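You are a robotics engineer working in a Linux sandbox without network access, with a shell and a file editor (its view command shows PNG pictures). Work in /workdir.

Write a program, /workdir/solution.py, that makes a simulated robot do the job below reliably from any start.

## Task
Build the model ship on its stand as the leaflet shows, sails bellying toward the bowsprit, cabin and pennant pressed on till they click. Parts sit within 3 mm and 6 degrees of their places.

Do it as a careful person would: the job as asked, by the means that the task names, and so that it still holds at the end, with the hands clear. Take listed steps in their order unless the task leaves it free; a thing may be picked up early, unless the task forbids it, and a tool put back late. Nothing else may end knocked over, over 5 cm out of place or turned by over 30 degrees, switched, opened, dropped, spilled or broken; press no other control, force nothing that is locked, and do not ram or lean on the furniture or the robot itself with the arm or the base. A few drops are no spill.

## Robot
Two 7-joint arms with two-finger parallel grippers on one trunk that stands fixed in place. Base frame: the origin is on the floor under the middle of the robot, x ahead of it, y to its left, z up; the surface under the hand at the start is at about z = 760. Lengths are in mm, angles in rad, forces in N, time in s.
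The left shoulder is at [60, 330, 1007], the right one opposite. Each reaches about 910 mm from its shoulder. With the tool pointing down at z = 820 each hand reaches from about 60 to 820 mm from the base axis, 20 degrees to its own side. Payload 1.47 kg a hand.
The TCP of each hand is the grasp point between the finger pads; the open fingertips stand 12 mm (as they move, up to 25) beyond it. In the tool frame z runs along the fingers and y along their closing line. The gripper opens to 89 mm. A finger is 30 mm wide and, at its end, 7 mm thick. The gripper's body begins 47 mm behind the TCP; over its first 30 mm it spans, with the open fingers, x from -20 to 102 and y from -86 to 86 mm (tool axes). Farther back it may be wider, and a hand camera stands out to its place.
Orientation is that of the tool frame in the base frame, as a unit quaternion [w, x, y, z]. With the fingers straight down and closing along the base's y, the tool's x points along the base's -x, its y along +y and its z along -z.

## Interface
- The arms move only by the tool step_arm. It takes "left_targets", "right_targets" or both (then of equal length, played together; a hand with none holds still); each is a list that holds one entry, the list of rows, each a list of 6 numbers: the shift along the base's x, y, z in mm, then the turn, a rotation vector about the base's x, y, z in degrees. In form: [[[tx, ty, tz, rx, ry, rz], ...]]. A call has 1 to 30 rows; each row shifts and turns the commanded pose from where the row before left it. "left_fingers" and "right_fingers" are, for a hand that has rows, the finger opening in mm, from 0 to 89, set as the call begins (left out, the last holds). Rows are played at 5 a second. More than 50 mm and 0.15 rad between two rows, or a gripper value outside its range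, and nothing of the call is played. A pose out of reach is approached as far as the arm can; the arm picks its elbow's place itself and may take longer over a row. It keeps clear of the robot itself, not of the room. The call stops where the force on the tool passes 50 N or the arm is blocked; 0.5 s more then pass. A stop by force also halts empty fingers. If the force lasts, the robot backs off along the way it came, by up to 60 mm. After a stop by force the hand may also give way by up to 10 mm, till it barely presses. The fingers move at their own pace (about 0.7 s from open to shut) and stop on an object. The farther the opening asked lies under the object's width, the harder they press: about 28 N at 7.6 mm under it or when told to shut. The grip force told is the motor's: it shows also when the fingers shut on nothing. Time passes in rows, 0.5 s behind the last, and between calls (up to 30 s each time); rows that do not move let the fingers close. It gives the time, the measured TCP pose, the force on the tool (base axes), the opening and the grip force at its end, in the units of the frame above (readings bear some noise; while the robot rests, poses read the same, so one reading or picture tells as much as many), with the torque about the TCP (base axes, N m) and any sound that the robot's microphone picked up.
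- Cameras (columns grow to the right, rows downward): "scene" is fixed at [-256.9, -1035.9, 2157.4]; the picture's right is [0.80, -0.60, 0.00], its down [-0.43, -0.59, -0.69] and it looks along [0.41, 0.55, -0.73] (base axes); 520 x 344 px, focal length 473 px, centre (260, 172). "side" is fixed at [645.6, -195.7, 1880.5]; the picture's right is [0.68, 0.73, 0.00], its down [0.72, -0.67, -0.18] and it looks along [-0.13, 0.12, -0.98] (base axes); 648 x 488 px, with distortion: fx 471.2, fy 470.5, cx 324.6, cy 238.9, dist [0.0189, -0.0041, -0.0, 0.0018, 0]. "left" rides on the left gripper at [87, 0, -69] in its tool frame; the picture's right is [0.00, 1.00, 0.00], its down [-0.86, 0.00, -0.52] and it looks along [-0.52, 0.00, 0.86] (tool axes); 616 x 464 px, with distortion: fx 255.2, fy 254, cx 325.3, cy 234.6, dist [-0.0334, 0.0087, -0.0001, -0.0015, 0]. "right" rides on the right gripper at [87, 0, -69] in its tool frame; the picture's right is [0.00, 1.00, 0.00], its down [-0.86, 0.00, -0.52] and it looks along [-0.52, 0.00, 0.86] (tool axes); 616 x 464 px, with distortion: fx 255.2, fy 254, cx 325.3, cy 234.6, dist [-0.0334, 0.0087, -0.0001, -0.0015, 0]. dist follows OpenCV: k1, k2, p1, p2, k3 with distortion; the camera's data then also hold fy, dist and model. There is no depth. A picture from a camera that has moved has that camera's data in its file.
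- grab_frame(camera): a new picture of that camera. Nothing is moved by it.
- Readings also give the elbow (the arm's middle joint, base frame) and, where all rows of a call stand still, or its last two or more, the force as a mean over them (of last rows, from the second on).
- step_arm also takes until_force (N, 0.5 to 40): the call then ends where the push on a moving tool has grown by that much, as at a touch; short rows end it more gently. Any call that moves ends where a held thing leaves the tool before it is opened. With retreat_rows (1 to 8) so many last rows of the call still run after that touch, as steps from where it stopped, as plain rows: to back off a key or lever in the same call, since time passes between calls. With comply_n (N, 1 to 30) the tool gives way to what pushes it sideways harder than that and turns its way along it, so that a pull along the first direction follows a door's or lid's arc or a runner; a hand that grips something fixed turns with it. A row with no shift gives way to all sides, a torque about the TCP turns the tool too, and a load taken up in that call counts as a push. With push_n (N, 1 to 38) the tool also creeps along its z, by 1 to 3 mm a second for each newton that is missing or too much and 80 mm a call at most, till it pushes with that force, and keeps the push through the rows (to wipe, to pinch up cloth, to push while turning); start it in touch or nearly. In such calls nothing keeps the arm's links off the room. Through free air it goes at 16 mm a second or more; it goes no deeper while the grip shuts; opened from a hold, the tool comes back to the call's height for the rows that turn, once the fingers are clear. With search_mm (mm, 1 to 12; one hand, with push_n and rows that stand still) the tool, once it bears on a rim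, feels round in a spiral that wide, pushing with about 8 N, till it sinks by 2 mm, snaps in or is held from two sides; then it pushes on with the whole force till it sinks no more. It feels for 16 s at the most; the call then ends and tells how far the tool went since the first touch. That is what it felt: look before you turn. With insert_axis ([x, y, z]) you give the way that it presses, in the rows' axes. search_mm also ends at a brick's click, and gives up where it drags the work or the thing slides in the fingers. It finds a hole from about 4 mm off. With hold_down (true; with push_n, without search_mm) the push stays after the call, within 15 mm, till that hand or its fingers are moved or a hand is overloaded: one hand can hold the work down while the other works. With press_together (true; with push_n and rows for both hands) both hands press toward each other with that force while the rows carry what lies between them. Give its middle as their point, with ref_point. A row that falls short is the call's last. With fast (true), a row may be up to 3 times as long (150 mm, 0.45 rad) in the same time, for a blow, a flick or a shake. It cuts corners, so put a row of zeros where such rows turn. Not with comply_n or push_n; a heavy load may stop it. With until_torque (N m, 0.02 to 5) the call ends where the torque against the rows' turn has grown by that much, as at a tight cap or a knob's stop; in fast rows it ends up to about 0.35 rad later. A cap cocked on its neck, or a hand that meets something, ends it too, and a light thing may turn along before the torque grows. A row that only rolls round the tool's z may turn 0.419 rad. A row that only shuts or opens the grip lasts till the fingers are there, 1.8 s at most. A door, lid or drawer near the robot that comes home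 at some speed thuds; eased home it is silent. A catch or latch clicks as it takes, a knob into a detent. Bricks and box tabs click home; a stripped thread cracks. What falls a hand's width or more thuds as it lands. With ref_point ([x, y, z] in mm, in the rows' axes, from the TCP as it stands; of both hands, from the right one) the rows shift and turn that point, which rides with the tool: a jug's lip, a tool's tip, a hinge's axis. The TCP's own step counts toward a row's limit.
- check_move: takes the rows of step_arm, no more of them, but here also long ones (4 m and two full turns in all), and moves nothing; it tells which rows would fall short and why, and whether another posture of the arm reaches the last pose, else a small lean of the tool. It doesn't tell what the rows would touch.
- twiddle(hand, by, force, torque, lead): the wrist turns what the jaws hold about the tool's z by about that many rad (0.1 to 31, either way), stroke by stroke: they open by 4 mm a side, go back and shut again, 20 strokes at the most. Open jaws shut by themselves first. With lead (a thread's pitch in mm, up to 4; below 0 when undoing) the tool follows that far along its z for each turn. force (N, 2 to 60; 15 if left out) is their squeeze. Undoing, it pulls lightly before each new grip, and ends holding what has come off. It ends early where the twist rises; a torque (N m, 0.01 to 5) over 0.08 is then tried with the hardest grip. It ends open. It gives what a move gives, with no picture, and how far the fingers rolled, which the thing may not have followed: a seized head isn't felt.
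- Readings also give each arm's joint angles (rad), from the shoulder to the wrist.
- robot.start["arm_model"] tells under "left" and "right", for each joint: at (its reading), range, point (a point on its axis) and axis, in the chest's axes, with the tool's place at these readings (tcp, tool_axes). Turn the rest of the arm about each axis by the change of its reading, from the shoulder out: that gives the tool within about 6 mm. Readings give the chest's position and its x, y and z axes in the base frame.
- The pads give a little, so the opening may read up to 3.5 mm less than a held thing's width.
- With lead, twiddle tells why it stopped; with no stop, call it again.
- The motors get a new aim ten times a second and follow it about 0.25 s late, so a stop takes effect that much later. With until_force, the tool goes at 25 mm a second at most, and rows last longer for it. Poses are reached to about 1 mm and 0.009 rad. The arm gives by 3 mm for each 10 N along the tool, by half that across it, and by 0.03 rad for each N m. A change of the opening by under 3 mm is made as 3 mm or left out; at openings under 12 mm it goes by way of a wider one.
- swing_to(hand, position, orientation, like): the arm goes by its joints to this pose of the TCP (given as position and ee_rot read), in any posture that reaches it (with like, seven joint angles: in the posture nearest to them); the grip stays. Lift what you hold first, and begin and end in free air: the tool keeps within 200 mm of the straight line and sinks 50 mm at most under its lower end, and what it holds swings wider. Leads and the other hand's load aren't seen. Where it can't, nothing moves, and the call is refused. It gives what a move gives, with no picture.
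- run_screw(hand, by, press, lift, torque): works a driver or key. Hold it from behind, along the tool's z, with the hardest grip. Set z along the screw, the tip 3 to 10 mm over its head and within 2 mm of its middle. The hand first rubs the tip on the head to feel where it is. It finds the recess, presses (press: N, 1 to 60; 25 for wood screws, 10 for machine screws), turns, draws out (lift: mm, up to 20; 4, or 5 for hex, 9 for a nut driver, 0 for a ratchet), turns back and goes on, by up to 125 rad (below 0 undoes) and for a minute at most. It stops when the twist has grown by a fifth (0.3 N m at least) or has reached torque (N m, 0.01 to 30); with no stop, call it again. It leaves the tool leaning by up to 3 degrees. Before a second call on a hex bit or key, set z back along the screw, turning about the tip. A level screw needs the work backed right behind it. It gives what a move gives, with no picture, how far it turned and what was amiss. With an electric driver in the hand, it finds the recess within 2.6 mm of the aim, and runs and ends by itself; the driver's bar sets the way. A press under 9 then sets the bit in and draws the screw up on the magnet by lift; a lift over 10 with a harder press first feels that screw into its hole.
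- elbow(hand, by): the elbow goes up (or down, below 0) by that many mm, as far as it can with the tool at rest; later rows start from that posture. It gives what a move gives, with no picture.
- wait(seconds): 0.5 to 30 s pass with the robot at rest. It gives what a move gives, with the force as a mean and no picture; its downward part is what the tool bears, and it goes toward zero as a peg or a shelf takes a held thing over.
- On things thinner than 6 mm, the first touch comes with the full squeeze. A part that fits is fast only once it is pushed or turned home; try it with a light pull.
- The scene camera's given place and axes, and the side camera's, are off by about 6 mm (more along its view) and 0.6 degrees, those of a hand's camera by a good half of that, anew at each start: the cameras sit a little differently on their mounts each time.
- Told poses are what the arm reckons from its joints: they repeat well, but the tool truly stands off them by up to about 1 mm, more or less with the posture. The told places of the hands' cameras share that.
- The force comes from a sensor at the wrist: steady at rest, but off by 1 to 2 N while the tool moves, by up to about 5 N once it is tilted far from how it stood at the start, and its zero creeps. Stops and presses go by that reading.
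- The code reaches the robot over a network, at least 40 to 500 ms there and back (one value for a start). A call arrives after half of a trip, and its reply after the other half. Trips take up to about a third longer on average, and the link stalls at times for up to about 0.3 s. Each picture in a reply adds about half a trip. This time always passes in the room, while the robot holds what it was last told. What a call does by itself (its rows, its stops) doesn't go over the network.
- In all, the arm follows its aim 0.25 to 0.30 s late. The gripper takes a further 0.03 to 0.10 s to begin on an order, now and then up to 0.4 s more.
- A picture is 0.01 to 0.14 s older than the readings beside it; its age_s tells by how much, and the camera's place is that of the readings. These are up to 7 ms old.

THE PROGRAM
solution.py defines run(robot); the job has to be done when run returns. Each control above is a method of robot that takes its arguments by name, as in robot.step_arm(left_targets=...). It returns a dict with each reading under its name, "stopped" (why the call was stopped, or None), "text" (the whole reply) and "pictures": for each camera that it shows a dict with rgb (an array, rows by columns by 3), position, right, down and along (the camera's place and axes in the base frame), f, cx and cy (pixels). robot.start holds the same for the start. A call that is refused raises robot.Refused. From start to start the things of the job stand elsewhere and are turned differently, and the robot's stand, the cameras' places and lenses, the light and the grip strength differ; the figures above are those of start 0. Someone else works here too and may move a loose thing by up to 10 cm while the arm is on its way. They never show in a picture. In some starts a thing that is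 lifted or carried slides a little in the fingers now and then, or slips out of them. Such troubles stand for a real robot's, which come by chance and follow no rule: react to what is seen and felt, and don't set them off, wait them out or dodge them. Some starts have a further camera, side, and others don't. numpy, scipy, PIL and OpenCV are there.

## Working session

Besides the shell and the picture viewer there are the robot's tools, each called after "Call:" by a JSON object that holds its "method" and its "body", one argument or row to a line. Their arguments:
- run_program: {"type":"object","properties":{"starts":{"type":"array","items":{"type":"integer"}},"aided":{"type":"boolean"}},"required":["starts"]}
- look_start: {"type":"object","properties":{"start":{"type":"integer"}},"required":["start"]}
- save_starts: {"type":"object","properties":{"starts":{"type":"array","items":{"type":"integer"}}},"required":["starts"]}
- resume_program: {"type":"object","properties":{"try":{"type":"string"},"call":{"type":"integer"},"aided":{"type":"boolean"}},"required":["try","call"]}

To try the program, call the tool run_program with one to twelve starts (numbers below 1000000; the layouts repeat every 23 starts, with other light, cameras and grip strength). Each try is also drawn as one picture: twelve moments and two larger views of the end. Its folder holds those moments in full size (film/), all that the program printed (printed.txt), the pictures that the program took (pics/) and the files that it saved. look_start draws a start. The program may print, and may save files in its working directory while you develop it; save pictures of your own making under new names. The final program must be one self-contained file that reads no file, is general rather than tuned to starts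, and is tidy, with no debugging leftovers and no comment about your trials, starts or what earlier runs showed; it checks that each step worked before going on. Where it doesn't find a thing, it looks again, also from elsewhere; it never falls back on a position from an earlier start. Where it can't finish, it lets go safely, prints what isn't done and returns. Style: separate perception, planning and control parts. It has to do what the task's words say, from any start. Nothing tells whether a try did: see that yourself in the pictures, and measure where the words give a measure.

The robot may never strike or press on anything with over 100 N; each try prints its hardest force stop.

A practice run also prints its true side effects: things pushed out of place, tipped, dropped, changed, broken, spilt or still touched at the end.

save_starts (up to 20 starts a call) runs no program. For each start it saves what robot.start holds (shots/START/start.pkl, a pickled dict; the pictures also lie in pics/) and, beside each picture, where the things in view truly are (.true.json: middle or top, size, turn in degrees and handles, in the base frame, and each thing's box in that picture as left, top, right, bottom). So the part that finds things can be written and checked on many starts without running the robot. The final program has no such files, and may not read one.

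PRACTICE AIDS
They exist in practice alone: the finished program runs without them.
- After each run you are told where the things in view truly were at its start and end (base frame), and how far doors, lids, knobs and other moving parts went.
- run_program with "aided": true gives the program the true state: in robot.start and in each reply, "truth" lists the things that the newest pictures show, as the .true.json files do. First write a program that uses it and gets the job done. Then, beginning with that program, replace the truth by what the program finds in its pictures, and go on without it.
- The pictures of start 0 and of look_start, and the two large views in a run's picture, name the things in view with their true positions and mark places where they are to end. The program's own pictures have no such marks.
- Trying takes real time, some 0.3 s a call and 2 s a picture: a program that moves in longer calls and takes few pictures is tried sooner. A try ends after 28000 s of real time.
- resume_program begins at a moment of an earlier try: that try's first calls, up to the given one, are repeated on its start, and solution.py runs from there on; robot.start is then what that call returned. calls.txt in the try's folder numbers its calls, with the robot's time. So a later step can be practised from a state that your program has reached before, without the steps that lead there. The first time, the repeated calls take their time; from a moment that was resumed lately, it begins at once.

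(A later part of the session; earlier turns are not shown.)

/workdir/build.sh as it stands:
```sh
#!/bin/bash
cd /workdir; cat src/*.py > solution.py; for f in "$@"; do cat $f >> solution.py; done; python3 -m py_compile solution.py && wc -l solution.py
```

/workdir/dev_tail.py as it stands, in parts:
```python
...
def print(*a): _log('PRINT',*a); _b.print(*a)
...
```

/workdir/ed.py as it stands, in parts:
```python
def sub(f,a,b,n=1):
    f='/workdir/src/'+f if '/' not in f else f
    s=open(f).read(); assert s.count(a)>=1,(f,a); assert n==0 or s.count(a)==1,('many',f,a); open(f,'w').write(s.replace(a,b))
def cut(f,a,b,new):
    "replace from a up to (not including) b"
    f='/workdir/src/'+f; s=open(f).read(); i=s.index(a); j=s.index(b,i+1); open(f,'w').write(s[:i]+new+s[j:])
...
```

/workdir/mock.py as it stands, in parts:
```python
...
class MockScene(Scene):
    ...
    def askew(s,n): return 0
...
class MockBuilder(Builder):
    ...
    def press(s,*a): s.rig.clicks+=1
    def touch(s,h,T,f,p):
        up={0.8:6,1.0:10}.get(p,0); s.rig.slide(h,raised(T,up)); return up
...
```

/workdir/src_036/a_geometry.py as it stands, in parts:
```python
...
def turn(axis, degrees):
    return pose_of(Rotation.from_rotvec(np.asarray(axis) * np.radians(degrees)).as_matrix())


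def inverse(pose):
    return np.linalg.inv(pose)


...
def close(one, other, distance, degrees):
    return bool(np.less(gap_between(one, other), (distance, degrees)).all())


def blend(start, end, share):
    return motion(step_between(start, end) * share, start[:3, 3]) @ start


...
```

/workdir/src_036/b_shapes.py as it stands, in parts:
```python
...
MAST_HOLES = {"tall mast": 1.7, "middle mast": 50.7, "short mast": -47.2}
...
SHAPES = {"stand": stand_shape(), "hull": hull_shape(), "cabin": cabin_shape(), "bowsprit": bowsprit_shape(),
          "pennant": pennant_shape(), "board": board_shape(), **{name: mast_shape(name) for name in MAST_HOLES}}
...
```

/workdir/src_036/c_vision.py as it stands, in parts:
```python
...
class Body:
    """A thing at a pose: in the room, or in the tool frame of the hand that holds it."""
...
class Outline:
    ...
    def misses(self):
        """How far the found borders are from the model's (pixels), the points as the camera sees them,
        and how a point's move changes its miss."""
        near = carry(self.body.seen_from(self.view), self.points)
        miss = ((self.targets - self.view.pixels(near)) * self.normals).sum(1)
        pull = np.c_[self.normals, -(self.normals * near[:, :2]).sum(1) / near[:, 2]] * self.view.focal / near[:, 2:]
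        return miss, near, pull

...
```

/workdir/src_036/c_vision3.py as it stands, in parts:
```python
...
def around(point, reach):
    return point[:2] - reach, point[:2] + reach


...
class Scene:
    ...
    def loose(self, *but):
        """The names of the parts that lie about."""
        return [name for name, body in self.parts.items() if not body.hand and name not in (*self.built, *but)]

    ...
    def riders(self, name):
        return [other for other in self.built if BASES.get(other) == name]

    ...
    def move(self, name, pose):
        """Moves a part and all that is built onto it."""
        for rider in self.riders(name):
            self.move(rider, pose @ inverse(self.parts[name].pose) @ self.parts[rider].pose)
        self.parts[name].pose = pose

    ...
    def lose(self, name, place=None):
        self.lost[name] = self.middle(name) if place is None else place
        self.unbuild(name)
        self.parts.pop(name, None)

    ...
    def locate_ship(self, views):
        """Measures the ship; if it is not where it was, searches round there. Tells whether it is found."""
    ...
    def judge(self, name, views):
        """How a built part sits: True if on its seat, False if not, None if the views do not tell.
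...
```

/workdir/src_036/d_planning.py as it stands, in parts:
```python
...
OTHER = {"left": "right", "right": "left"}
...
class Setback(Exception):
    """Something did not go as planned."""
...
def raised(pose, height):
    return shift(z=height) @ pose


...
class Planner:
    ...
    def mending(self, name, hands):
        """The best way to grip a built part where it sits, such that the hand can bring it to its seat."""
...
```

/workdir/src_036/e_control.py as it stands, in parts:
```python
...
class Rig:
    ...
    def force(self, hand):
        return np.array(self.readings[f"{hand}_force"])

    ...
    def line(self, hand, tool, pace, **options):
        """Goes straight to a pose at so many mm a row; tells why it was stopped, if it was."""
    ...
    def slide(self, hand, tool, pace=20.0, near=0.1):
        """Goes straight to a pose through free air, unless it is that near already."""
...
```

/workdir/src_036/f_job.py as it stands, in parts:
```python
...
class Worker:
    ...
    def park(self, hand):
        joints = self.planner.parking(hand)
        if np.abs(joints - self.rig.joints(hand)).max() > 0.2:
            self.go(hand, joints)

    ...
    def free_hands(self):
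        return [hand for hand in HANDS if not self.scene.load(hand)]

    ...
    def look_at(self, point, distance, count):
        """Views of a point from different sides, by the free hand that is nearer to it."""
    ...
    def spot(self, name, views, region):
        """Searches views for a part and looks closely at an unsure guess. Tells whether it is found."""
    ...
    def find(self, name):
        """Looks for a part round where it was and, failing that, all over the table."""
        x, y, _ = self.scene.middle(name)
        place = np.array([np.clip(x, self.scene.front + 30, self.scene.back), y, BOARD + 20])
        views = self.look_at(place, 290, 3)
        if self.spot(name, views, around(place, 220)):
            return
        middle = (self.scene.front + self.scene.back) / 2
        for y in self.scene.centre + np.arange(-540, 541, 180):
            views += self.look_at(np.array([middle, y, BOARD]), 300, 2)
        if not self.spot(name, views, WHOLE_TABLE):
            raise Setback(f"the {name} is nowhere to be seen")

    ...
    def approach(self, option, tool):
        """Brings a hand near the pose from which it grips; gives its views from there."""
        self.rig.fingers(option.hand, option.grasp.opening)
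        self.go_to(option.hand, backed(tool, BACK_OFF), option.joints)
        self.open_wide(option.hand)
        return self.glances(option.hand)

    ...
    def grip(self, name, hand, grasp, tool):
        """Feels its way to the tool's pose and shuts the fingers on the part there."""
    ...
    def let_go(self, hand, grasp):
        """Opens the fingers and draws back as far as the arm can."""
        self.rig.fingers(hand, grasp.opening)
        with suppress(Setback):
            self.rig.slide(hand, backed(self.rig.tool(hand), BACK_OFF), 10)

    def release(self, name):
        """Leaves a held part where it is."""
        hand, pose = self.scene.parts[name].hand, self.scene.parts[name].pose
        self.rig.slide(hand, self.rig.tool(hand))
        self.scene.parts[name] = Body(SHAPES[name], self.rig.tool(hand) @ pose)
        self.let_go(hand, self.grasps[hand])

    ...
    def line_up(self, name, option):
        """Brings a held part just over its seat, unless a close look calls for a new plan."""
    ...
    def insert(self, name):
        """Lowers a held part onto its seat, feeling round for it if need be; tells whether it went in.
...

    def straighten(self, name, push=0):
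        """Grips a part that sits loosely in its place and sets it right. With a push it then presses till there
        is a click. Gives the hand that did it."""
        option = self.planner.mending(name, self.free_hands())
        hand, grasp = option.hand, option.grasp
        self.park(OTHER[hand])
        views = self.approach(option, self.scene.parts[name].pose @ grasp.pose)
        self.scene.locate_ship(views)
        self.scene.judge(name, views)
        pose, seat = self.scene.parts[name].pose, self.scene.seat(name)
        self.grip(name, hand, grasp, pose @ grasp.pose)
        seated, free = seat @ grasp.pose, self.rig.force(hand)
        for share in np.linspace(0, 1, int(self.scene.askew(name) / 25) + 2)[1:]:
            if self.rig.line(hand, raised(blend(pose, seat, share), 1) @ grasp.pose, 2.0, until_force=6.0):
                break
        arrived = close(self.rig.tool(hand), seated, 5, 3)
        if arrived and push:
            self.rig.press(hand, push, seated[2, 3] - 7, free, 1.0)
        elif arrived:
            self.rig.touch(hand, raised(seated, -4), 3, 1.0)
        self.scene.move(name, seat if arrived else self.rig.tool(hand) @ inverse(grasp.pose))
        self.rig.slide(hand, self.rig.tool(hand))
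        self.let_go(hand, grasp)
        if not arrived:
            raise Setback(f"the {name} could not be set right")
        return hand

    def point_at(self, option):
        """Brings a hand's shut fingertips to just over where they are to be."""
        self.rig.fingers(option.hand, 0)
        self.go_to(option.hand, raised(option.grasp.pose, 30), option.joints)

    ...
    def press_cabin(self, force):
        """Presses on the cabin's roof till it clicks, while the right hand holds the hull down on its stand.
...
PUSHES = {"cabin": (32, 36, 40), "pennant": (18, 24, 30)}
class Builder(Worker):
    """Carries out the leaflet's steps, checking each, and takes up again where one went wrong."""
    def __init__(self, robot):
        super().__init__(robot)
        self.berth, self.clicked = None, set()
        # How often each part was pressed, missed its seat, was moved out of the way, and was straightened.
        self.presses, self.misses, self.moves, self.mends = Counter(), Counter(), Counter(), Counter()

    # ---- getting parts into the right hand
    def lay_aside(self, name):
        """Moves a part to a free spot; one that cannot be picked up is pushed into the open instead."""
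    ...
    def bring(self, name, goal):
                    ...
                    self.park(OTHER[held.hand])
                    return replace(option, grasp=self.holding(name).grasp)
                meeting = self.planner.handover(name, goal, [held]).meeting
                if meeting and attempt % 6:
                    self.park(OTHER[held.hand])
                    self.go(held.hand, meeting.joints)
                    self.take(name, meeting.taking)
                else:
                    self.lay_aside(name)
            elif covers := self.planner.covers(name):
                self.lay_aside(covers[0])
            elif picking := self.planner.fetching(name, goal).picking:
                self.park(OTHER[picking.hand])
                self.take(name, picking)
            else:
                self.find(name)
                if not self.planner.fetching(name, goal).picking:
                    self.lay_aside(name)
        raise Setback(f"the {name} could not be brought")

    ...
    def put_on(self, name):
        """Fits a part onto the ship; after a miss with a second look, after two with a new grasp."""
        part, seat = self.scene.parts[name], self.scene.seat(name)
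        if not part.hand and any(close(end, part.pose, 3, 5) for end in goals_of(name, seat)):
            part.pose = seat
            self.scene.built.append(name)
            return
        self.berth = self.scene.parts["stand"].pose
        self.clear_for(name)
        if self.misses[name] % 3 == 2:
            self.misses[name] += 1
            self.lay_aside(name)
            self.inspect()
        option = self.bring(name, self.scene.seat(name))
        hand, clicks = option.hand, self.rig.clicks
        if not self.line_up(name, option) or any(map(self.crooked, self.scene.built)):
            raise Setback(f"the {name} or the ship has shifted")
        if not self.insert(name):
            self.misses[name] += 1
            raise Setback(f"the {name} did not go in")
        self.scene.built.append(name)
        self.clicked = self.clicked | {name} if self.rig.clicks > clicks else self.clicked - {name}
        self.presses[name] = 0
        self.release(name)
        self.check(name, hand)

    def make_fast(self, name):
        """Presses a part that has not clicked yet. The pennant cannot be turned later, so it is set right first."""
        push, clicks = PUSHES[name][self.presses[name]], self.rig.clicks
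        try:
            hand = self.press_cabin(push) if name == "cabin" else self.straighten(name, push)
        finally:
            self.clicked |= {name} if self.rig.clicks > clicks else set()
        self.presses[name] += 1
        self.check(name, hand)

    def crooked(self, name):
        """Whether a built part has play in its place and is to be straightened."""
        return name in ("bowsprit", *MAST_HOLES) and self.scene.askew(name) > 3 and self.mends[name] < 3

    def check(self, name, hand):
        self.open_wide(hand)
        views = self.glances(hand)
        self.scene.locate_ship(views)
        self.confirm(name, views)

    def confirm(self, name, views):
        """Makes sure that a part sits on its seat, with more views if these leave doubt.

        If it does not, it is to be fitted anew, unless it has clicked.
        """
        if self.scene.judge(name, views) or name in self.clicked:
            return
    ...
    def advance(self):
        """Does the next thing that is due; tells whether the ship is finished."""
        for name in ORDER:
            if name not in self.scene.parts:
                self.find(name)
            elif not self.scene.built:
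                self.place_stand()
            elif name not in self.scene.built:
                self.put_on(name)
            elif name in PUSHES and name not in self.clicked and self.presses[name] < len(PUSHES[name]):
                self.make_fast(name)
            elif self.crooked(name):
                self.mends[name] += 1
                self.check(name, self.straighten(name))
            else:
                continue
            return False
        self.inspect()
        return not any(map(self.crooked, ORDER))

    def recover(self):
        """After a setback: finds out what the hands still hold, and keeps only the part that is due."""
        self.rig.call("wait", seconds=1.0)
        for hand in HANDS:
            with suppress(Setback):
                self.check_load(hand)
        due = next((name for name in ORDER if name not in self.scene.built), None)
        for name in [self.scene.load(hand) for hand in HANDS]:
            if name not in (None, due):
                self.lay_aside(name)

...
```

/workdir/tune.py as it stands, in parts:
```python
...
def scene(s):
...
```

View /workdir/v/a.png

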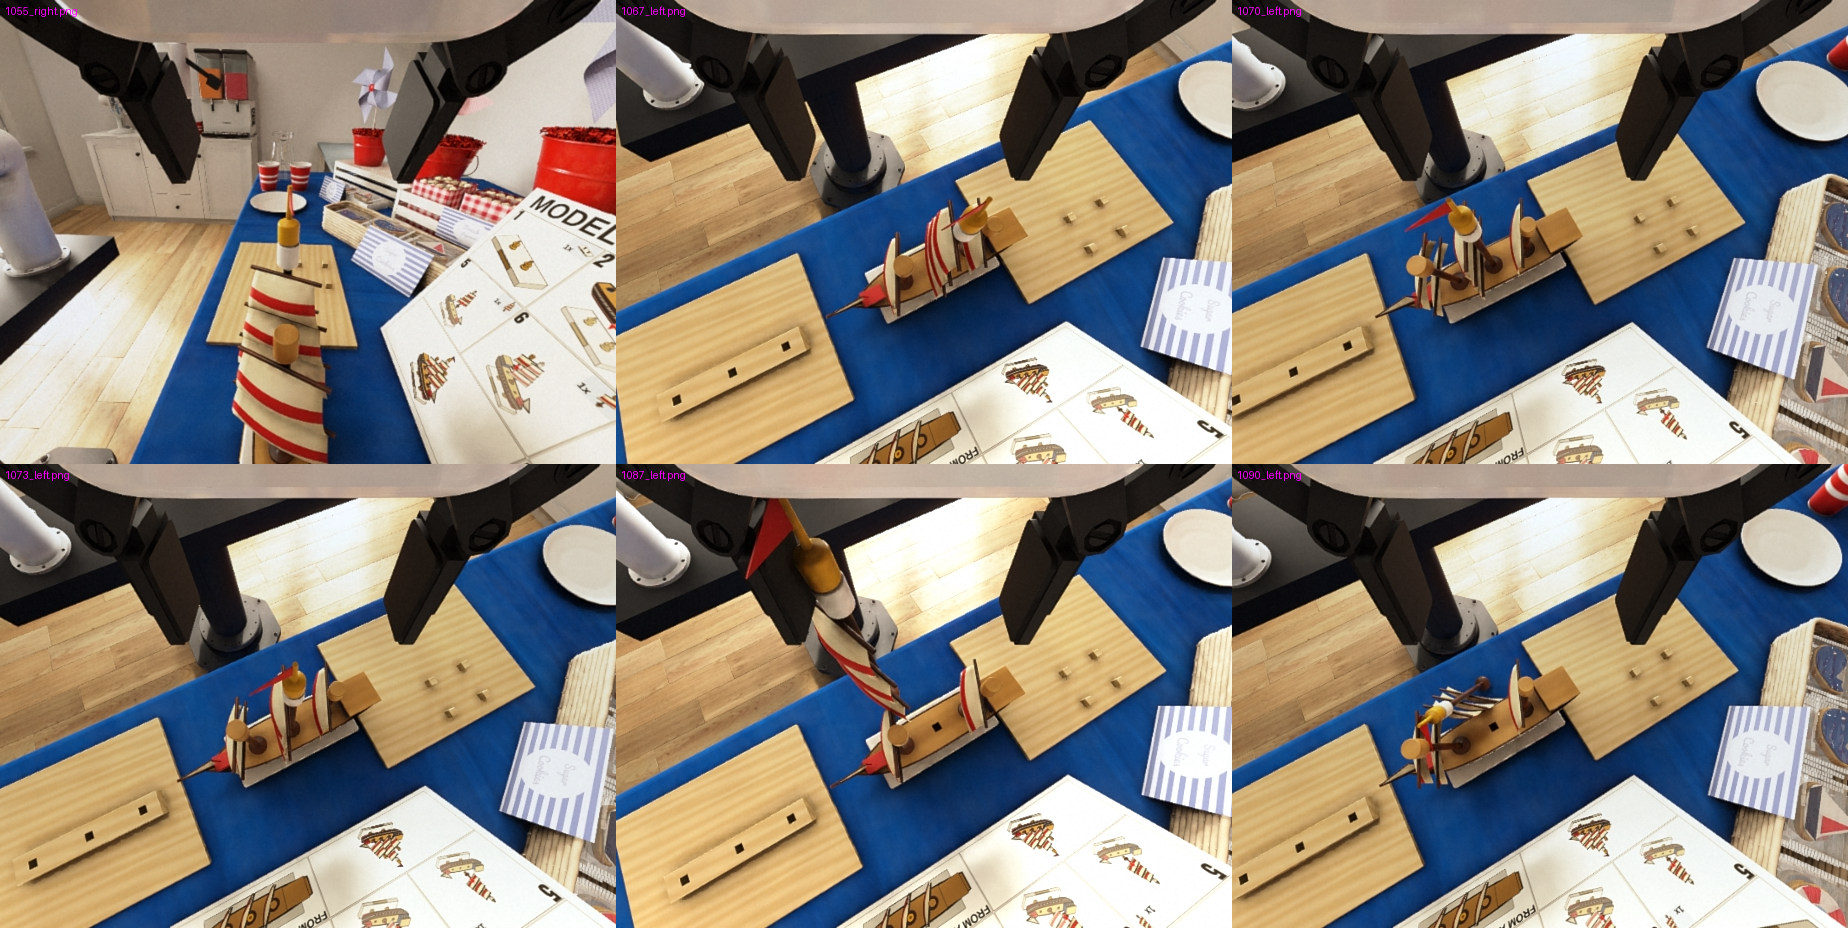

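```bash
cd /workdir && cat > p110.py <<'EOF'
from ed import *
sub(J,'''        if self.spot(name, views, around(place, 220)):
            return
        middle = (self.scene.front + self.scene.back) / 2
''','''        if not self.spot(name, views, around(place, 220)):
            self.scour(name, views)

    def scour(self, name, views=()):
        """Looks for a part all over the table."""
        middle, views = (self.scene.front + self.scene.back) / 2, list(views)
''')
cut(J,'''    def straighten(self, name, push=0):''','''    def point_at(self''','''    def straighten(self, name, push=0):
        """Grips a part that sits loosely in its place and sets it right. With a push it then presses till there
        is a click. A mast that bears the pennant is gripped by that. Gives the hand that did it."""
        handle = next(iter(self.scene.riders(name)), name)
        option = self.planner.mending(handle, self.free_hands())
        hand, grasp = option.hand, option.grasp
        self.park(OTHER[hand])
        views = self.approach(option, self.scene.parts[handle].pose @ grasp.pose)
        self.scene.locate_ship(views)
        self.scene.judge(handle, views)
        pose, seat, tool = self.scene.parts[name].pose, self.scene.seat(name), self.scene.parts[handle].pose @ grasp.pose
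        self.grip(handle, hand, grasp, tool)
        hold, free = inverse(pose) @ tool, self.rig.force(hand)
        for share in np.linspace(0, 1, int(self.scene.askew(name) / 25) + 2)[1:]:
            if self.rig.line(hand, raised(blend(pose, seat, share), 1) @ hold, 2.0, until_force=6.0):
                break
        arrived = close(self.rig.tool(hand), seat @ hold, 5, 3)
        if arrived and push:
            self.rig.press(hand, push, (seat @ hold)[2, 3] - 7, free, 1.0)
        elif arrived:
            self.rig.touch(hand, raised(seat @ hold, -4), 3, 1.0)
        self.scene.move(name, seat if arrived else self.rig.tool(hand) @ inverse(hold))
        self.rig.slide(hand, self.rig.tool(hand))
        self.let_go(hand, grasp)
        if not arrived:
            raise Setback(f"the {name} could not be set right")
        return hand

''')
sub(J,'''        pose, seat, tool = self.scene.parts[name].pose, self.scene.seat(name), self.scene.parts[handle].pose @ grasp.pose
''','''        pose, seat = self.scene.parts[name].pose, self.scene.seat(name)
        tool = self.scene.parts[handle].pose @ grasp.pose
''')
sub(J,'''        # How often each part was pressed, missed its seat, was moved out of the way, and was straightened.
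        self.presses, self.misses, self.moves, self.mends = Counter(), Counter(), Counter(), Counter()
''','''        # How often each part was pressed, missed its seat, was moved away, was straightened, and caused a setback.
        self.presses, self.misses, self.moves, self.mends, self.troubles = (Counter() for _ in range(5))

    @contextmanager
    def listening(self, name):
        """Takes a click that is heard meanwhile for this part's."""
        clicks = self.rig.clicks
        try:
            yield
        finally:
            if name in PUSHES and self.rig.clicks > clicks:
                self.clicked.add(name)
''')
sub(J,'''        hand, clicks = option.hand, self.rig.clicks
        if not self.line_up(name, option) or any(map(self.crooked, self.scene.built)):
            raise Setback(f"the {name} or the ship has shifted")
        if not self.insert(name):
            self.misses[name] += 1
            raise Setback(f"the {name} did not go in")
        self.scene.built.append(name)
        self.clicked = self.clicked | {name} if self.rig.clicks > clicks else self.clicked - {name}
        self.presses[name] = 0
        self.release(name)
        self.check(name, hand)
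''','''        if not self.line_up(name, option) or any(map(self.crooked, self.scene.built)):
            raise Setback(f"the {name} or the ship has shifted")
        with self.listening(name):
            if not self.insert(name):
                self.misses[name] += 1
                raise Setback(f"the {name} did not go in")
            self.scene.built.append(name)
            self.presses[name] = 0
            self.release(name)
        self.check(name, option.hand)
''')
cut(J,'''    def make_fast(self, name):''','''    def check(self''','''    def make_fast(self, name):
        """Presses a part that has not clicked yet. The pennant cannot be turned later, so it is set right first."""
        push = PUSHES[name][self.presses[name]]
        with self.listening(name):
            hand = self.press_cabin(push) if name == "cabin" else self.straighten(name, push)
        self.presses[name] += 1
        self.check(name, hand)

    def seek(self, name):
        """Looks for a lost part; for one that had been pressed on, first on its seat."""
        if name not in self.clicked and not self.presses.pop(name, 0):
            return self.find(name)
        self.scene.parts[name] = Body(SHAPES[name], self.scene.seat(name))
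        self.scene.built.append(name)
        self.confirm(name, self.look_at(self.scene.middle(name), 200, 3))

    def unpressed(self, name):
        """Whether a built part is still to be pressed."""
        return name in PUSHES and name not in self.clicked and self.presses[name] < len(PUSHES[name])

    def crooked(self, name):
        """Whether a built part has play in its place and is to be straightened now."""
        return (name in ("bowsprit", *MAST_HOLES) and self.scene.askew(name) > 3 and self.mends[name] < 3
                and not any(map(self.unpressed, self.scene.riders(name))))

''')
sub(J,'''            if name not in self.scene.parts:
                self.find(name)
''','''            if name not in self.scene.parts:
                self.seek(name)
''')
sub(J,'''            elif name in PUSHES and name not in self.clicked and self.presses[name] < len(PUSHES[name]):
''','''            elif self.unpressed(name):
''')
sub(J,'''        """After a setback: finds out what the hands still hold, and keeps only the part that is due."""''',
'''        """After a setback: finds out what the hands still hold, and keeps only the part that is due.

        A part that keeps causing setbacks may be something else that looks like it, so it is searched for anew.
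        """''')
sub(J,'''                self.lay_aside(name)

    def finish''','''                self.lay_aside(name)
        self.troubles[due] += 1
        if self.troubles[due] % 5 == 0 and due in self.scene.loose():
            self.scene.lose(due)
            self.scour(due)

    def finish''')
EOF
python3 p110.py && diff src_036/f_job.py src/f_job.py | head -150; cat dev_tail.py; sed -n 1,60p mock.py
```

```text
128,130c128,133
<         if self.spot(name, views, around(place, 220)):
<             return
<         middle = (self.scene.front + self.scene.back) / 2
---
>         if not self.spot(name, views, around(place, 220)):
>             self.scour(name, views)
> 
>     def scour(self, name, views=()):
>         """Looks for a part all over the table."""
>         middle, views = (self.scene.front + self.scene.back) / 2, list(views)
292,293c295,297
<         is a click. Gives the hand that did it."""
<         option = self.planner.mending(name, self.free_hands())
---
>         is a click. A mast that bears the pennant is gripped by that. Gives the hand that did it."""
>         handle = next(iter(self.scene.riders(name)), name)
>         option = self.planner.mending(handle, self.free_hands())
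296c300
<         views = self.approach(option, self.scene.parts[name].pose @ grasp.pose)
---
>         views = self.approach(option, self.scene.parts[handle].pose @ grasp.pose)
298c302
<         self.scene.judge(name, views)
---
>         self.scene.judge(handle, views)
300,301c304,306
<         self.grip(name, hand, grasp, pose @ grasp.pose)
<         seated, free = seat @ grasp.pose, self.rig.force(hand)
---
>         tool = self.scene.parts[handle].pose @ grasp.pose
>         self.grip(handle, hand, grasp, tool)
>         hold, free = inverse(pose) @ tool, self.rig.force(hand)
303c308
<             if self.rig.line(hand, raised(blend(pose, seat, share), 1) @ grasp.pose, 2.0, until_force=6.0):
---
>             if self.rig.line(hand, raised(blend(pose, seat, share), 1) @ hold, 2.0, until_force=6.0):
305c310
<         arrived = close(self.rig.tool(hand), seated, 5, 3)
---
>         arrived = close(self.rig.tool(hand), seat @ hold, 5, 3)
307c312
<             self.rig.press(hand, push, seated[2, 3] - 7, free, 1.0)
---
>             self.rig.press(hand, push, (seat @ hold)[2, 3] - 7, free, 1.0)
309,310c314,315
<             self.rig.touch(hand, raised(seated, -4), 3, 1.0)
<         self.scene.move(name, seat if arrived else self.rig.tool(hand) @ inverse(grasp.pose))
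---
>             self.rig.touch(hand, raised(seat @ hold, -4), 3, 1.0)
>         self.scene.move(name, seat if arrived else self.rig.tool(hand) @ inverse(hold))
376,377c381,392
<         # How often each part was pressed, missed its seat, was moved out of the way, and was straightened.
<         self.presses, self.misses, self.moves, self.mends = Counter(), Counter(), Counter(), Counter()
---
>         # How often each part was pressed, missed its seat, was moved away, was straightened, and caused a setback.
>         self.presses, self.misses, self.moves, self.mends, self.troubles = (Counter() for _ in range(5))
> 
>     @contextmanager
>     def listening(self, name):
>         """Takes a click that is heard meanwhile for this part's."""
>         clicks = self.rig.clicks
>         try:
>             yield
>         finally:
>             if name in PUSHES and self.rig.clicks > clicks:
>                 self.clicked.add(name)
462d476
<         hand, clicks = option.hand, self.rig.clicks
465,472c479,486
<         if not self.insert(name):
<             self.misses[name] += 1
<             raise Setback(f"the {name} did not go in")
<         self.scene.built.append(name)
<         self.clicked = self.clicked | {name} if self.rig.clicks > clicks else self.clicked - {name}
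<         self.presses[name] = 0
<         self.release(name)
<         self.check(name, hand)
---
>         with self.listening(name):
>             if not self.insert(name):
>                 self.misses[name] += 1
>                 raise Setback(f"the {name} did not go in")
>             self.scene.built.append(name)
>             self.presses[name] = 0
>             self.release(name)
>         self.check(name, option.hand)
476,477c490,491
<         push, clicks = PUSHES[name][self.presses[name]], self.rig.clicks
<         try:
---
>         push = PUSHES[name][self.presses[name]]
>         with self.listening(name):
479,480d492
<         finally:
<             self.clicked |= {name} if self.rig.clicks > clicks else set()
483a496,507
>     def seek(self, name):
>         """Looks for a lost part; for one that had been pressed on, first on its seat."""
>         if name not in self.clicked and not self.presses.pop(name, 0):
>             return self.find(name)
>         self.scene.parts[name] = Body(SHAPES[name], self.scene.seat(name))
>         self.scene.built.append(name)
>         self.confirm(name, self.look_at(self.scene.middle(name), 200, 3))
> 
>     def unpressed(self, name):
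>         """Whether a built part is still to be pressed."""
>         return name in PUSHES and name not in self.clicked and self.presses[name] < len(PUSHES[name])
> 
485,486c509,511
<         """Whether a built part has play in its place and is to be straightened."""
<         return name in ("bowsprit", *MAST_HOLES) and self.scene.askew(name) > 3 and self.mends[name] < 3
---
>         """Whether a built part has play in its place and is to be straightened now."""
>         return (name in ("bowsprit", *MAST_HOLES) and self.scene.askew(name) > 3 and self.mends[name] < 3
>                 and not any(map(self.unpressed, self.scene.riders(name))))
520c545
<                 self.find(name)
---
>                 self.seek(name)
525c550
<             elif name in PUSHES and name not in self.clicked and self.presses[name] < len(PUSHES[name]):
---
>             elif self.unpressed(name):
537c562,565
<         """After a setback: finds out what the hands still hold, and keeps only the part that is due."""
---
>         """After a setback: finds out what the hands still hold, and keeps only the part that is due.
> 
>         A part that keeps causing setbacks may be something else that looks like it, so it is searched for anew.
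>         """
545a574,577
>         self.troubles[due] += 1
>         if self.troubles[due] % 5 == 0 and due in self.scene.loose():
>             self.scene.lose(due)
>             self.scour(due)

# ---------------------------------------------------------------- development only
import time as _time, pickle as _pickle, traceback as _tb, builtins as _b
np.set_printoptions(precision=1, suppress=True, linewidth=200)
_CAP=1400; PATIENCE=8
_LOG=[]; _FITS=[]; _VIEWS=[]; _N=[0]; _T=[0.0]; _DEPTH=[0]; _TRUTH={}; _STATES={}; _B=[None]; _START={}
def _log(*a): _LOG.append('%3d %5.0f '%(_N[0],_T[0])+' '*_DEPTH[0]+' '.join(str(x) for x in a))
def print(*a): _log('PRINT',*a); _b.print(*a)
_call=Rig.call
def _c(self,control,**k):
    _N[0]+=1
    if _N[0]>_CAP: raise SystemExit('call cap')
    try: r=_call(self,control,**k)
    except Setback as e: _log('REFUSED',e); raise
    _T[0]=r.get('time',_T[0])
    for t in r.get('truth') or []: _TRUTH.setdefault(_N[0],{})[t['name']]=t
    if control not in('grab_frame','wait') or 'heard' in r:
        h=k.get('hand') or ('left' if 'left_targets' in k else 'right' if 'right_targets' in k else None)
        extra={a:b for a,b in k.items() if 'targets' not in a and a not in('hand','position','orientation','like')}
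        odd={a:b for a,b in r.items() if not a.startswith(('left','right','chest','stopped')) and a not in('time','text','stopped','pictures','truth')}
        hs=[h] if h else HANDS
        _log('.',control[:5],*[x for h in hs for x in(h[0].upper(),np.array(self.readings[h+'_position']),'F',self.force(h),'w',self.opening(h))],extra or '',odd or '',(r['stopped'] or '').replace('the force on the tool changed by as much as was asked','TOUCH')[15:70],
             'q off %.2f'%abs(self.joints(h)-k['like']).max() if control=='swing_to' and abs(self.joints(h)-k['like']).max()>0.1 else '')
    return r
Rig.call=_c
_vi=View.__init__
def _v(self,camera,rgb,tools,openings):
    _vi(self,camera,rgb,tools,openings); self.index=len(_VIEWS)
    _VIEWS.append(dict(png=cv2.imencode('.png',rgb[:,:,::-1])[1],hand=self.hand,tools=tools,openings=openings,call=_N[0]))
View.__init__=_v
def _dump(parts): return {n:(b.pose.copy(),b.hand) for n,b in parts.items()}
def _cams(): return {h:(c.error,c.gain,None) for h,c in _B[0].rig.cameras.items()}
_Q=[]
_ex=examine
def examine(*a,**k):
    r=_ex(*a,**k); _Q.append(r); return r
def _see(name):
    f=getattr(Scene,name)
    def g(self,*a,**k):
        views=next(x for x in a if isinstance(x,list)); before=_dump(self.parts); t=_time.process_time(); _Q.clear(); built=list(self.built); r=f(self,*a,**k); after=_dump(self.parts)
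        names=[x for x in a if isinstance(x,str)] or (['stand'] if name=='locate_ship' else [])
        if name=='measure': names=list(r); after.update({n:(s.body.pose.copy(),s.body.hand) for n,s in r.items()}); q=' '.join('q%.2f/%d'%(s.share,s.count) for s in r.values()); names=names+['stand']
        elif name=='sight':
            q='q0 %.2f best %.2f/%d n%d'%(_Q[0].share if _Q else 0,r.share,r.count,len(_Q))
            if r.body: after[names[0]]=(r.body.pose.copy(),None)
        elif _Q: s=best_of(_Q); q='q0 %.2f best %.2f/%d n%d'%(_Q[0].share,s.share,s.count,len(_Q))
        else: q=''
        if name=='review_mast' and len(_Q)<2: return r
        _FITS.append(dict(views=[v.index for v in views],before=before,after=after,names=names,built=built,strays=[v.stray for v in views],cams=_cams(),call=_N[0],kind=name))
        d=['%s %s'%(n,step_between(before[n][0],after[n][0])*[1,1,1,57,57,57] if n in before and n in after and before[n][1]==after[n][1] else (_show(after[n][0]),round(lean(after[n][0]))) if n in after else None) for n in names]
        _log('FIT%d'%(len(_FITS)-1),name,'v%s'%str([v.index for v in views]).replace(' ',''),r if name.startswith(('loc','tra')) else '',q,*d,'%.0fs'%(_time.process_time()-t) if _time.process_time()-t>2 else ''); return r
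    setattr(Scene,name,g)
for _n in 'sight locate_ship track measure review_mast'.split(): _see(_n)
_ju=Scene.judge
def _j(self,name,views):
    r=_ju(self,name,views); F=_FITS[-1]['after']; _log('JUDGE',name,r,'off seat',step_between(np.eye(4),inverse(F[BASES[name]][0]@SEATS[name])@F[name][0])*[1,1,1,57,57,57]); return r
Scene.judge=_j
def _show(x):
    if isinstance(x,Option): return '<%s w%.0f at%s z%s y%s c%.1f>'%(x.hand,x.grasp.width,x.grasp.pose[:3,3].round(),x.grasp.pose[:3,2],x.grasp.pose[:3,1],x.cost)
    if isinstance(x,np.ndarray) and x.shape==(4,4): return '%s h%.0f'%(x[:3,3].round(),heading(x))
    return x if isinstance(x,(str,int,float)) else ''
def _trace(cls,name):
    f=getattr(cls,name)
    def g(self,*a,**k):
        if cls is Planner:
            t=_time.process_time(); r=f(self,*a,**k)
            if _time.process_time()-t>2: _log(name,_show(a[0]),'%.0fs'%(_time.process_time()-t))
            return r
        _B[0]=self; sc=self.scene
        _log(name.upper(),*[_show(x) for x in a]); _DEPTH[0]+=1
        _STATES.setdefault(_N[0],dict(step=name,parts=_dump(sc.parts),lost=dict(sc.lost),built=list(sc.built),boards=[b.pose for b in sc.boards],back=sc.back,berth=self.berth,
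             grasps={n:vars(x).copy() for n,x in self.grasps.items()},cams=_cams(),readings={k:x for k,x in self.rig.readings.items() if k not in('pictures','truth','text')},tried=list(self.planner.tried),
             book=[self.clicked.copy(),self.presses.copy(),self.misses.copy(),self.moves.copy()]))
        try: return f(self,*a,**k)
        except Setback as e:
            if not hasattr(e,'seen'): e.seen=1; _log('RAISED',e,[x.name for x in _tb.extract_tb(e.__traceback__)][1:])
            raise
        finally: _DEPTH[0]-=1
    setattr(cls,name,g)
for _n in 'survey take set_down put_on place_stand line_up insert release find look_at find_ship recover poke make_fast inspect lay_aside shove finish straighten'.split(): _trace(Builder,_n)
for _n in 'fetching handover path layby relay cornered shoving'.split(): _trace(Planner,_n)
_run=run
def run(robot):
    _START.update({k:v for k,v in robot.start.items() if k!='pictures'},pictures={h:robot.start['pictures'][h] for h in HANDS} if set(HANDS)<=set(robot.start.get('pictures') or {}) else {})
    try: _run(robot)
    except BaseException: _log(_tb.format_exc()); _b.print(_tb.format_exc()[-600:])
    finally:
        _log('cpu %.0f'%_time.process_time(),'MB',__import__('resource').getrusage(0).ru_maxrss//1000)
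        open('log.txt','w').write('\n'.join(_LOG)+'\n'); _pickle.dump(dict(fits=_FITS,views=_VIEWS,truth=_TRUTH,states=_STATES,start=_START),open('dev.pkl','wb'))
"offline test of planning: kinematic robot, perfect perception"
from lib import *
import sys, traceback, lib
from multiprocessing import Pool
class MockRobot:
    class Refused(Exception): pass
    def __init__(s,n):
        s.start=pickle.load(open(f'shots/{n}/start.pkl','rb')); s.arms={h:Arm(s.start,h) for h in HANDS}
        s.q={h:np.array(s.start[h+'_joint angles']) for h in HANDS}; s.w={h:89. for h in HANDS}; s.calls=0; s.width=0
        for a in s.arms.values(): a.low[6]=-3.3; a.high[6]=3.3; a.low[3]=0.3; a.high[3]=2.9
    def reply(s):
        r=dict(stopped=None,text='',time=0); s.calls+=1
        for h in HANDS:
            T=s.arms[h].forward(s.q[h])[0][0]
            r.update({h+'_position':T[:3,3],h+'_ee_rot':np.roll(Rotation.from_matrix(T[:3,:3]).as_quat(),1),h+'_joint angles':s.q[h],h+'_gripper_width':s.w[h],h+'_force':[0,0,0]})
        return r
    def swing_to(s,hand,position,orientation,like): s.q[hand]=np.array(like); return s.reply()
    def wait(s,seconds): return s.reply()
    def step_arm(s,**k):
        for h in HANDS:
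            if h+'_fingers' in k: s.w[h]=k[h+'_fingers'] or s.width
            if h+'_targets' in k:
                T=s.arms[h].forward(s.q[h])[0][0]
                for row in k[h+'_targets'][0]:
                    T=motion(np.r_[row[:3],np.radians(row[3:])],T[:3,3])@T; s.q[h]=s.arms[h].solve(T,s.q[h],rounds=4,ease=0)[0][0]
        return s.reply()
def layout(n): return pickle.load(open(f'v/scene{n%23}.pkl','rb'))
class FakeView:
    def __init__(s,rig,h): s.e=rig.tool(h)@rig.cameras[h].seat
    def eye(s): return s.e
class MockScene(Scene):
    def locate(s,*a,**k): return True
    locate_ship=review=align=judge=locate
    def track(s,*a): return False
    def askew(s,n): return 0
    def sight(s,n,*a): return Sighting(s.parts[n],1,100)
class MockBuilder(Builder):
    def __init__(s,r): super().__init__(r); s.scene=s.planner.scene=MockScene(); s.rig.view=lambda h:FakeView(s.rig,h); s.rig.press=s.press; s.rig.touch=s.touch
    def press(s,*a): s.rig.clicks+=1
    def touch(s,h,T,f,p):
        up={0.8:6,1.0:10}.get(p,0); s.rig.slide(h,raised(T,up)); return up
    def survey(s):
        L=layout(s.n); sc=s.scene; sc.furnish([Body(SHAPES['board'],P) for P in L['boards']],L['back'])
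        sc.parts.update({k:Body(SHAPES[k],P) for k,P in L['parts'].items()})
        for h in HANDS: s.rig.slide(h,shift(*SURVEY[h][-1])@DOWN,45)
    def take(s,name,o):
        T=s.planner.arms[o.hand].forward(o.joints)[0][0]; g=s.scene.parts[name].hand
        s.note+=' %s:%s%.1f'%(name[:2] if not g else '>',o.hand[0].upper(),o.cost)+('w%.1f'%o.grasp.width if 'mast' in name and not g else '')+('@%d,%d,%d'%tuple(T[:3,3]) if g else ''); return super().take(name,o)
    def grip(s,name,h,g,T): s.rig.robot.width=g.width; super().grip(name,h,g,T); s.rig.robot.width=0
    def line_up(s,name,o): s.note+='/%.1f'%o.cost; return super().line_up(name,o)
    def lay_aside(s,name,*a): s.note+=' ASIDE('; super().lay_aside(name,*a); s.note+=')'
def one(n):
    r=MockRobot(n%23); b=MockBuilder(r); b.n=n; b.note=''; t=time.time()
    def pr(x):
        tb=sys.exc_info()[2]; b.note+=' ['+x[:60]+(str([f.name for f in traceback.extract_tb(tb)][3:]) if tb else '')+']'
    lib.print=pr; lib.PATIENCE=3
    try: b.build()
    except Exception as e: b.note+=' CRASH '+traceback.format_exc()[-500:]
    return '%d %s%s %d calls %.0fs'%(n,None if b.berth is None else b.berth[:2,3].round(),b.note.replace('The ship is built.','OK'),r.calls,time.time()-t)
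if __name__=='__main__':
```

```bash
cd /workdir && cat > hook.py <<'EOF'
def _tr(b,tag):
    r=b.rig.robot.grab_frame(camera='scene'); print(tag,[(t['name'][:4],t['centre'],t['yaw'],t['tilt']) for t in r['truth'] if t['name'][:4] in('penn','tall')],'askew %.1f %.1f'%(b.scene.askew('tall mast'),b.scene.askew('pennant')))
_ck=Builder.check
def _c2(b,name,hand):
    _ck(b,name,hand); _tr(b,'checked '+name)
Builder.check=_c2
EOF
python3 mkres.py 036 110 732 hook.py
```

```text
2867 solution.py
fake
```

Call:
{"method": "resume_program", "body": {
  "try": "036_start110",
  "call": 732,
  "aided": true
}}

```text
start 110: the program ran to its end; ended at 1664 s after 197 calls; force stops 0; side effects: none; picture: runs/040_start110/film.png
truly, at the start (base frame, mm): ship stand middle [645.0, 26.0, 784.0], turned 170.0 degrees; ship hull middle [725.0, 260.0, 796.0], turned -90.0 degrees; short mast middle [615.0, -218.0, 778.0], turned 74.0 degrees; tall mast middle [554.0, -335.0, 777.0], turned 54.0 degrees; middle mast middle [746.0, -351.0, 780.0], turned -70.0 degrees; bowsprit middle [605.0, 138.0, 799.0], turned 64.0 degrees; stern cabin middle [640.0, 352.0, 782.0], turned 64.0 degrees; pennant cap middle [585.0, 253.0, 789.0], turned -110.0 degrees; ship parts board middle [665.0, -355.0, 774.0], turned -90.0 degrees; ship parts board middle [665.0, 255.0, 771.0], turned -90.0 degrees
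truly, at the end (base frame, mm): ship stand middle [668.0, -12.0, 784.0], turned -90.0 degrees; ship hull middle [668.0, -12.0, 823.0], turned -89.0 degrees; short mast middle [664.0, 28.0, 888.0], turned -89.0 degrees; tall mast middle [665.0, -22.0, 928.0], turned -87.0 degrees; middle mast middle [666.0, -71.0, 905.0], turned -90.0 degrees; bowsprit middle [670.0, -129.0, 870.0], turned -89.0 degrees; stern cabin middle [667.0, 82.0, 853.0], turned -89.0 degrees; pennant cap middle [668.0, -24.0, 1044.0], turned -90.0 degrees; side plate middle [630.0, 690.0, 770.0], turned -90.0 degrees
checked pennant [('tall', [665.0, -22.0, 928.0], -85.0, 0), ('penn', [669.0, -24.0, 1044.0], -88.0, 0)] askew 4.5 2.9
checked pennant [('tall', [665.0, -22.0, 928.0], -83.0, 0), ('penn', [669.0, -24.0, 1044.0], -87.0, 0)] askew 5.8 3.3
checked pennant [('tall', [665.0, -22.0, 928.0], -87.0, 0), ('penn', [668.0, -24.0, 1044.0], -90.0, 0)] askew 2.8 2.6
Not done: the pennant did not click.
```

```bash
cd /workdir && cat >> hook.py <<'EOF'
def _hook(b):
    b.clicked.add('pennant'); b.scene.seat=lambda n,f=b.scene.seat: f(n)@turn(Z,4)@turn(X,1.5) if n=='pennant' else f(n)
    try: b.straighten('pennant')
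    except Setback as e: print(e)
    del b.scene.seat
    _tr(b,'spoilt'); b.scene.lose('pennant')
EOF
python3 mkres.py 036 110 732 hook.py
```

```text
2873 solution.py
fake
```

Call:
{"method": "resume_program", "body": {
  "try": "036_start110",
  "call": 732,
  "aided": true
}}

```text
start 110: the program ran to its end; ended at 1540 s after 99 calls; force stops 0; side effects: none; picture: runs/041_start110/film.png
truly, at the start (base frame, mm): ship stand middle [645.0, 26.0, 784.0], turned 170.0 degrees; ship hull middle [725.0, 260.0, 796.0], turned -90.0 degrees; short mast middle [615.0, -218.0, 778.0], turned 74.0 degrees; tall mast middle [554.0, -335.0, 777.0], turned 54.0 degrees; middle mast middle [746.0, -351.0, 780.0], turned -70.0 degrees; bowsprit middle [605.0, 138.0, 799.0], turned 64.0 degrees; stern cabin middle [640.0, 352.0, 782.0], turned 64.0 degrees; pennant cap middle [585.0, 253.0, 789.0], turned -110.0 degrees; ship parts board middle [665.0, -355.0, 774.0], turned -90.0 degrees; ship parts board middle [665.0, 255.0, 771.0], turned -90.0 degrees
truly, at the end (base frame, mm): ship stand middle [668.0, -12.0, 784.0], turned -90.0 degrees; ship hull middle [668.0, -12.0, 823.0], turned -89.0 degrees; short mast middle [664.0, 28.0, 888.0], turned -89.0 degrees; tall mast middle [665.0, -22.0, 928.0], turned -87.0 degrees; middle mast middle [666.0, -71.0, 905.0], turned -90.0 degrees; bowsprit middle [670.0, -129.0, 870.0], turned -89.0 degrees; stern cabin middle [667.0, 82.0, 853.0], turned -89.0 degrees; pennant cap middle [668.0, -24.0, 1044.0], turned -90.0 degrees; side plate middle [630.0, 690.0, 770.0], turned -90.0 degrees
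spoilt [('tall', [665.0, -22.0, 928.0], -85.0, 0), ('penn', [668.0, -24.0, 1044.0], -88.0, 0)] askew 0.9 4.3
checked tall mast [('tall', [665.0, -22.0, 928.0], -87.0, 0), ('penn', [668.0, -24.0, 1044.0], -90.0, 0)] askew 2.6 2.8
The ship is built.
```

```bash
cd /workdir && export OMP_NUM_THREADS=1 OPENBLAS_NUM_THREADS=1 && ./build.sh && awk 'length>120' solution.py | wc -l && python3 -m pyflakes solution.py 2>&1 | head; timeout 200 python3 mock.py 0 2>&1 | tail -3; cp solution.py sol_042.py; cp -r src src_042
```

```text
2756 solution.py
0
python3.13: No module named pyflakes
0 [582. -59.] st:R0.7 hu:L0.2/0.1 ca:L1.3/0.1 bo:R1.0/0.8 ta:R3.6w7.2 >:L0.2@507,-279,916/0.2 sh:R4.2w7.2 >:L0.2@540,-308,894/0.2 mi:R0.4w7.6 >:L0.6@506,-256,924/0.6 pe:R2.8/2.7 [OK] 344 calls 115s
```

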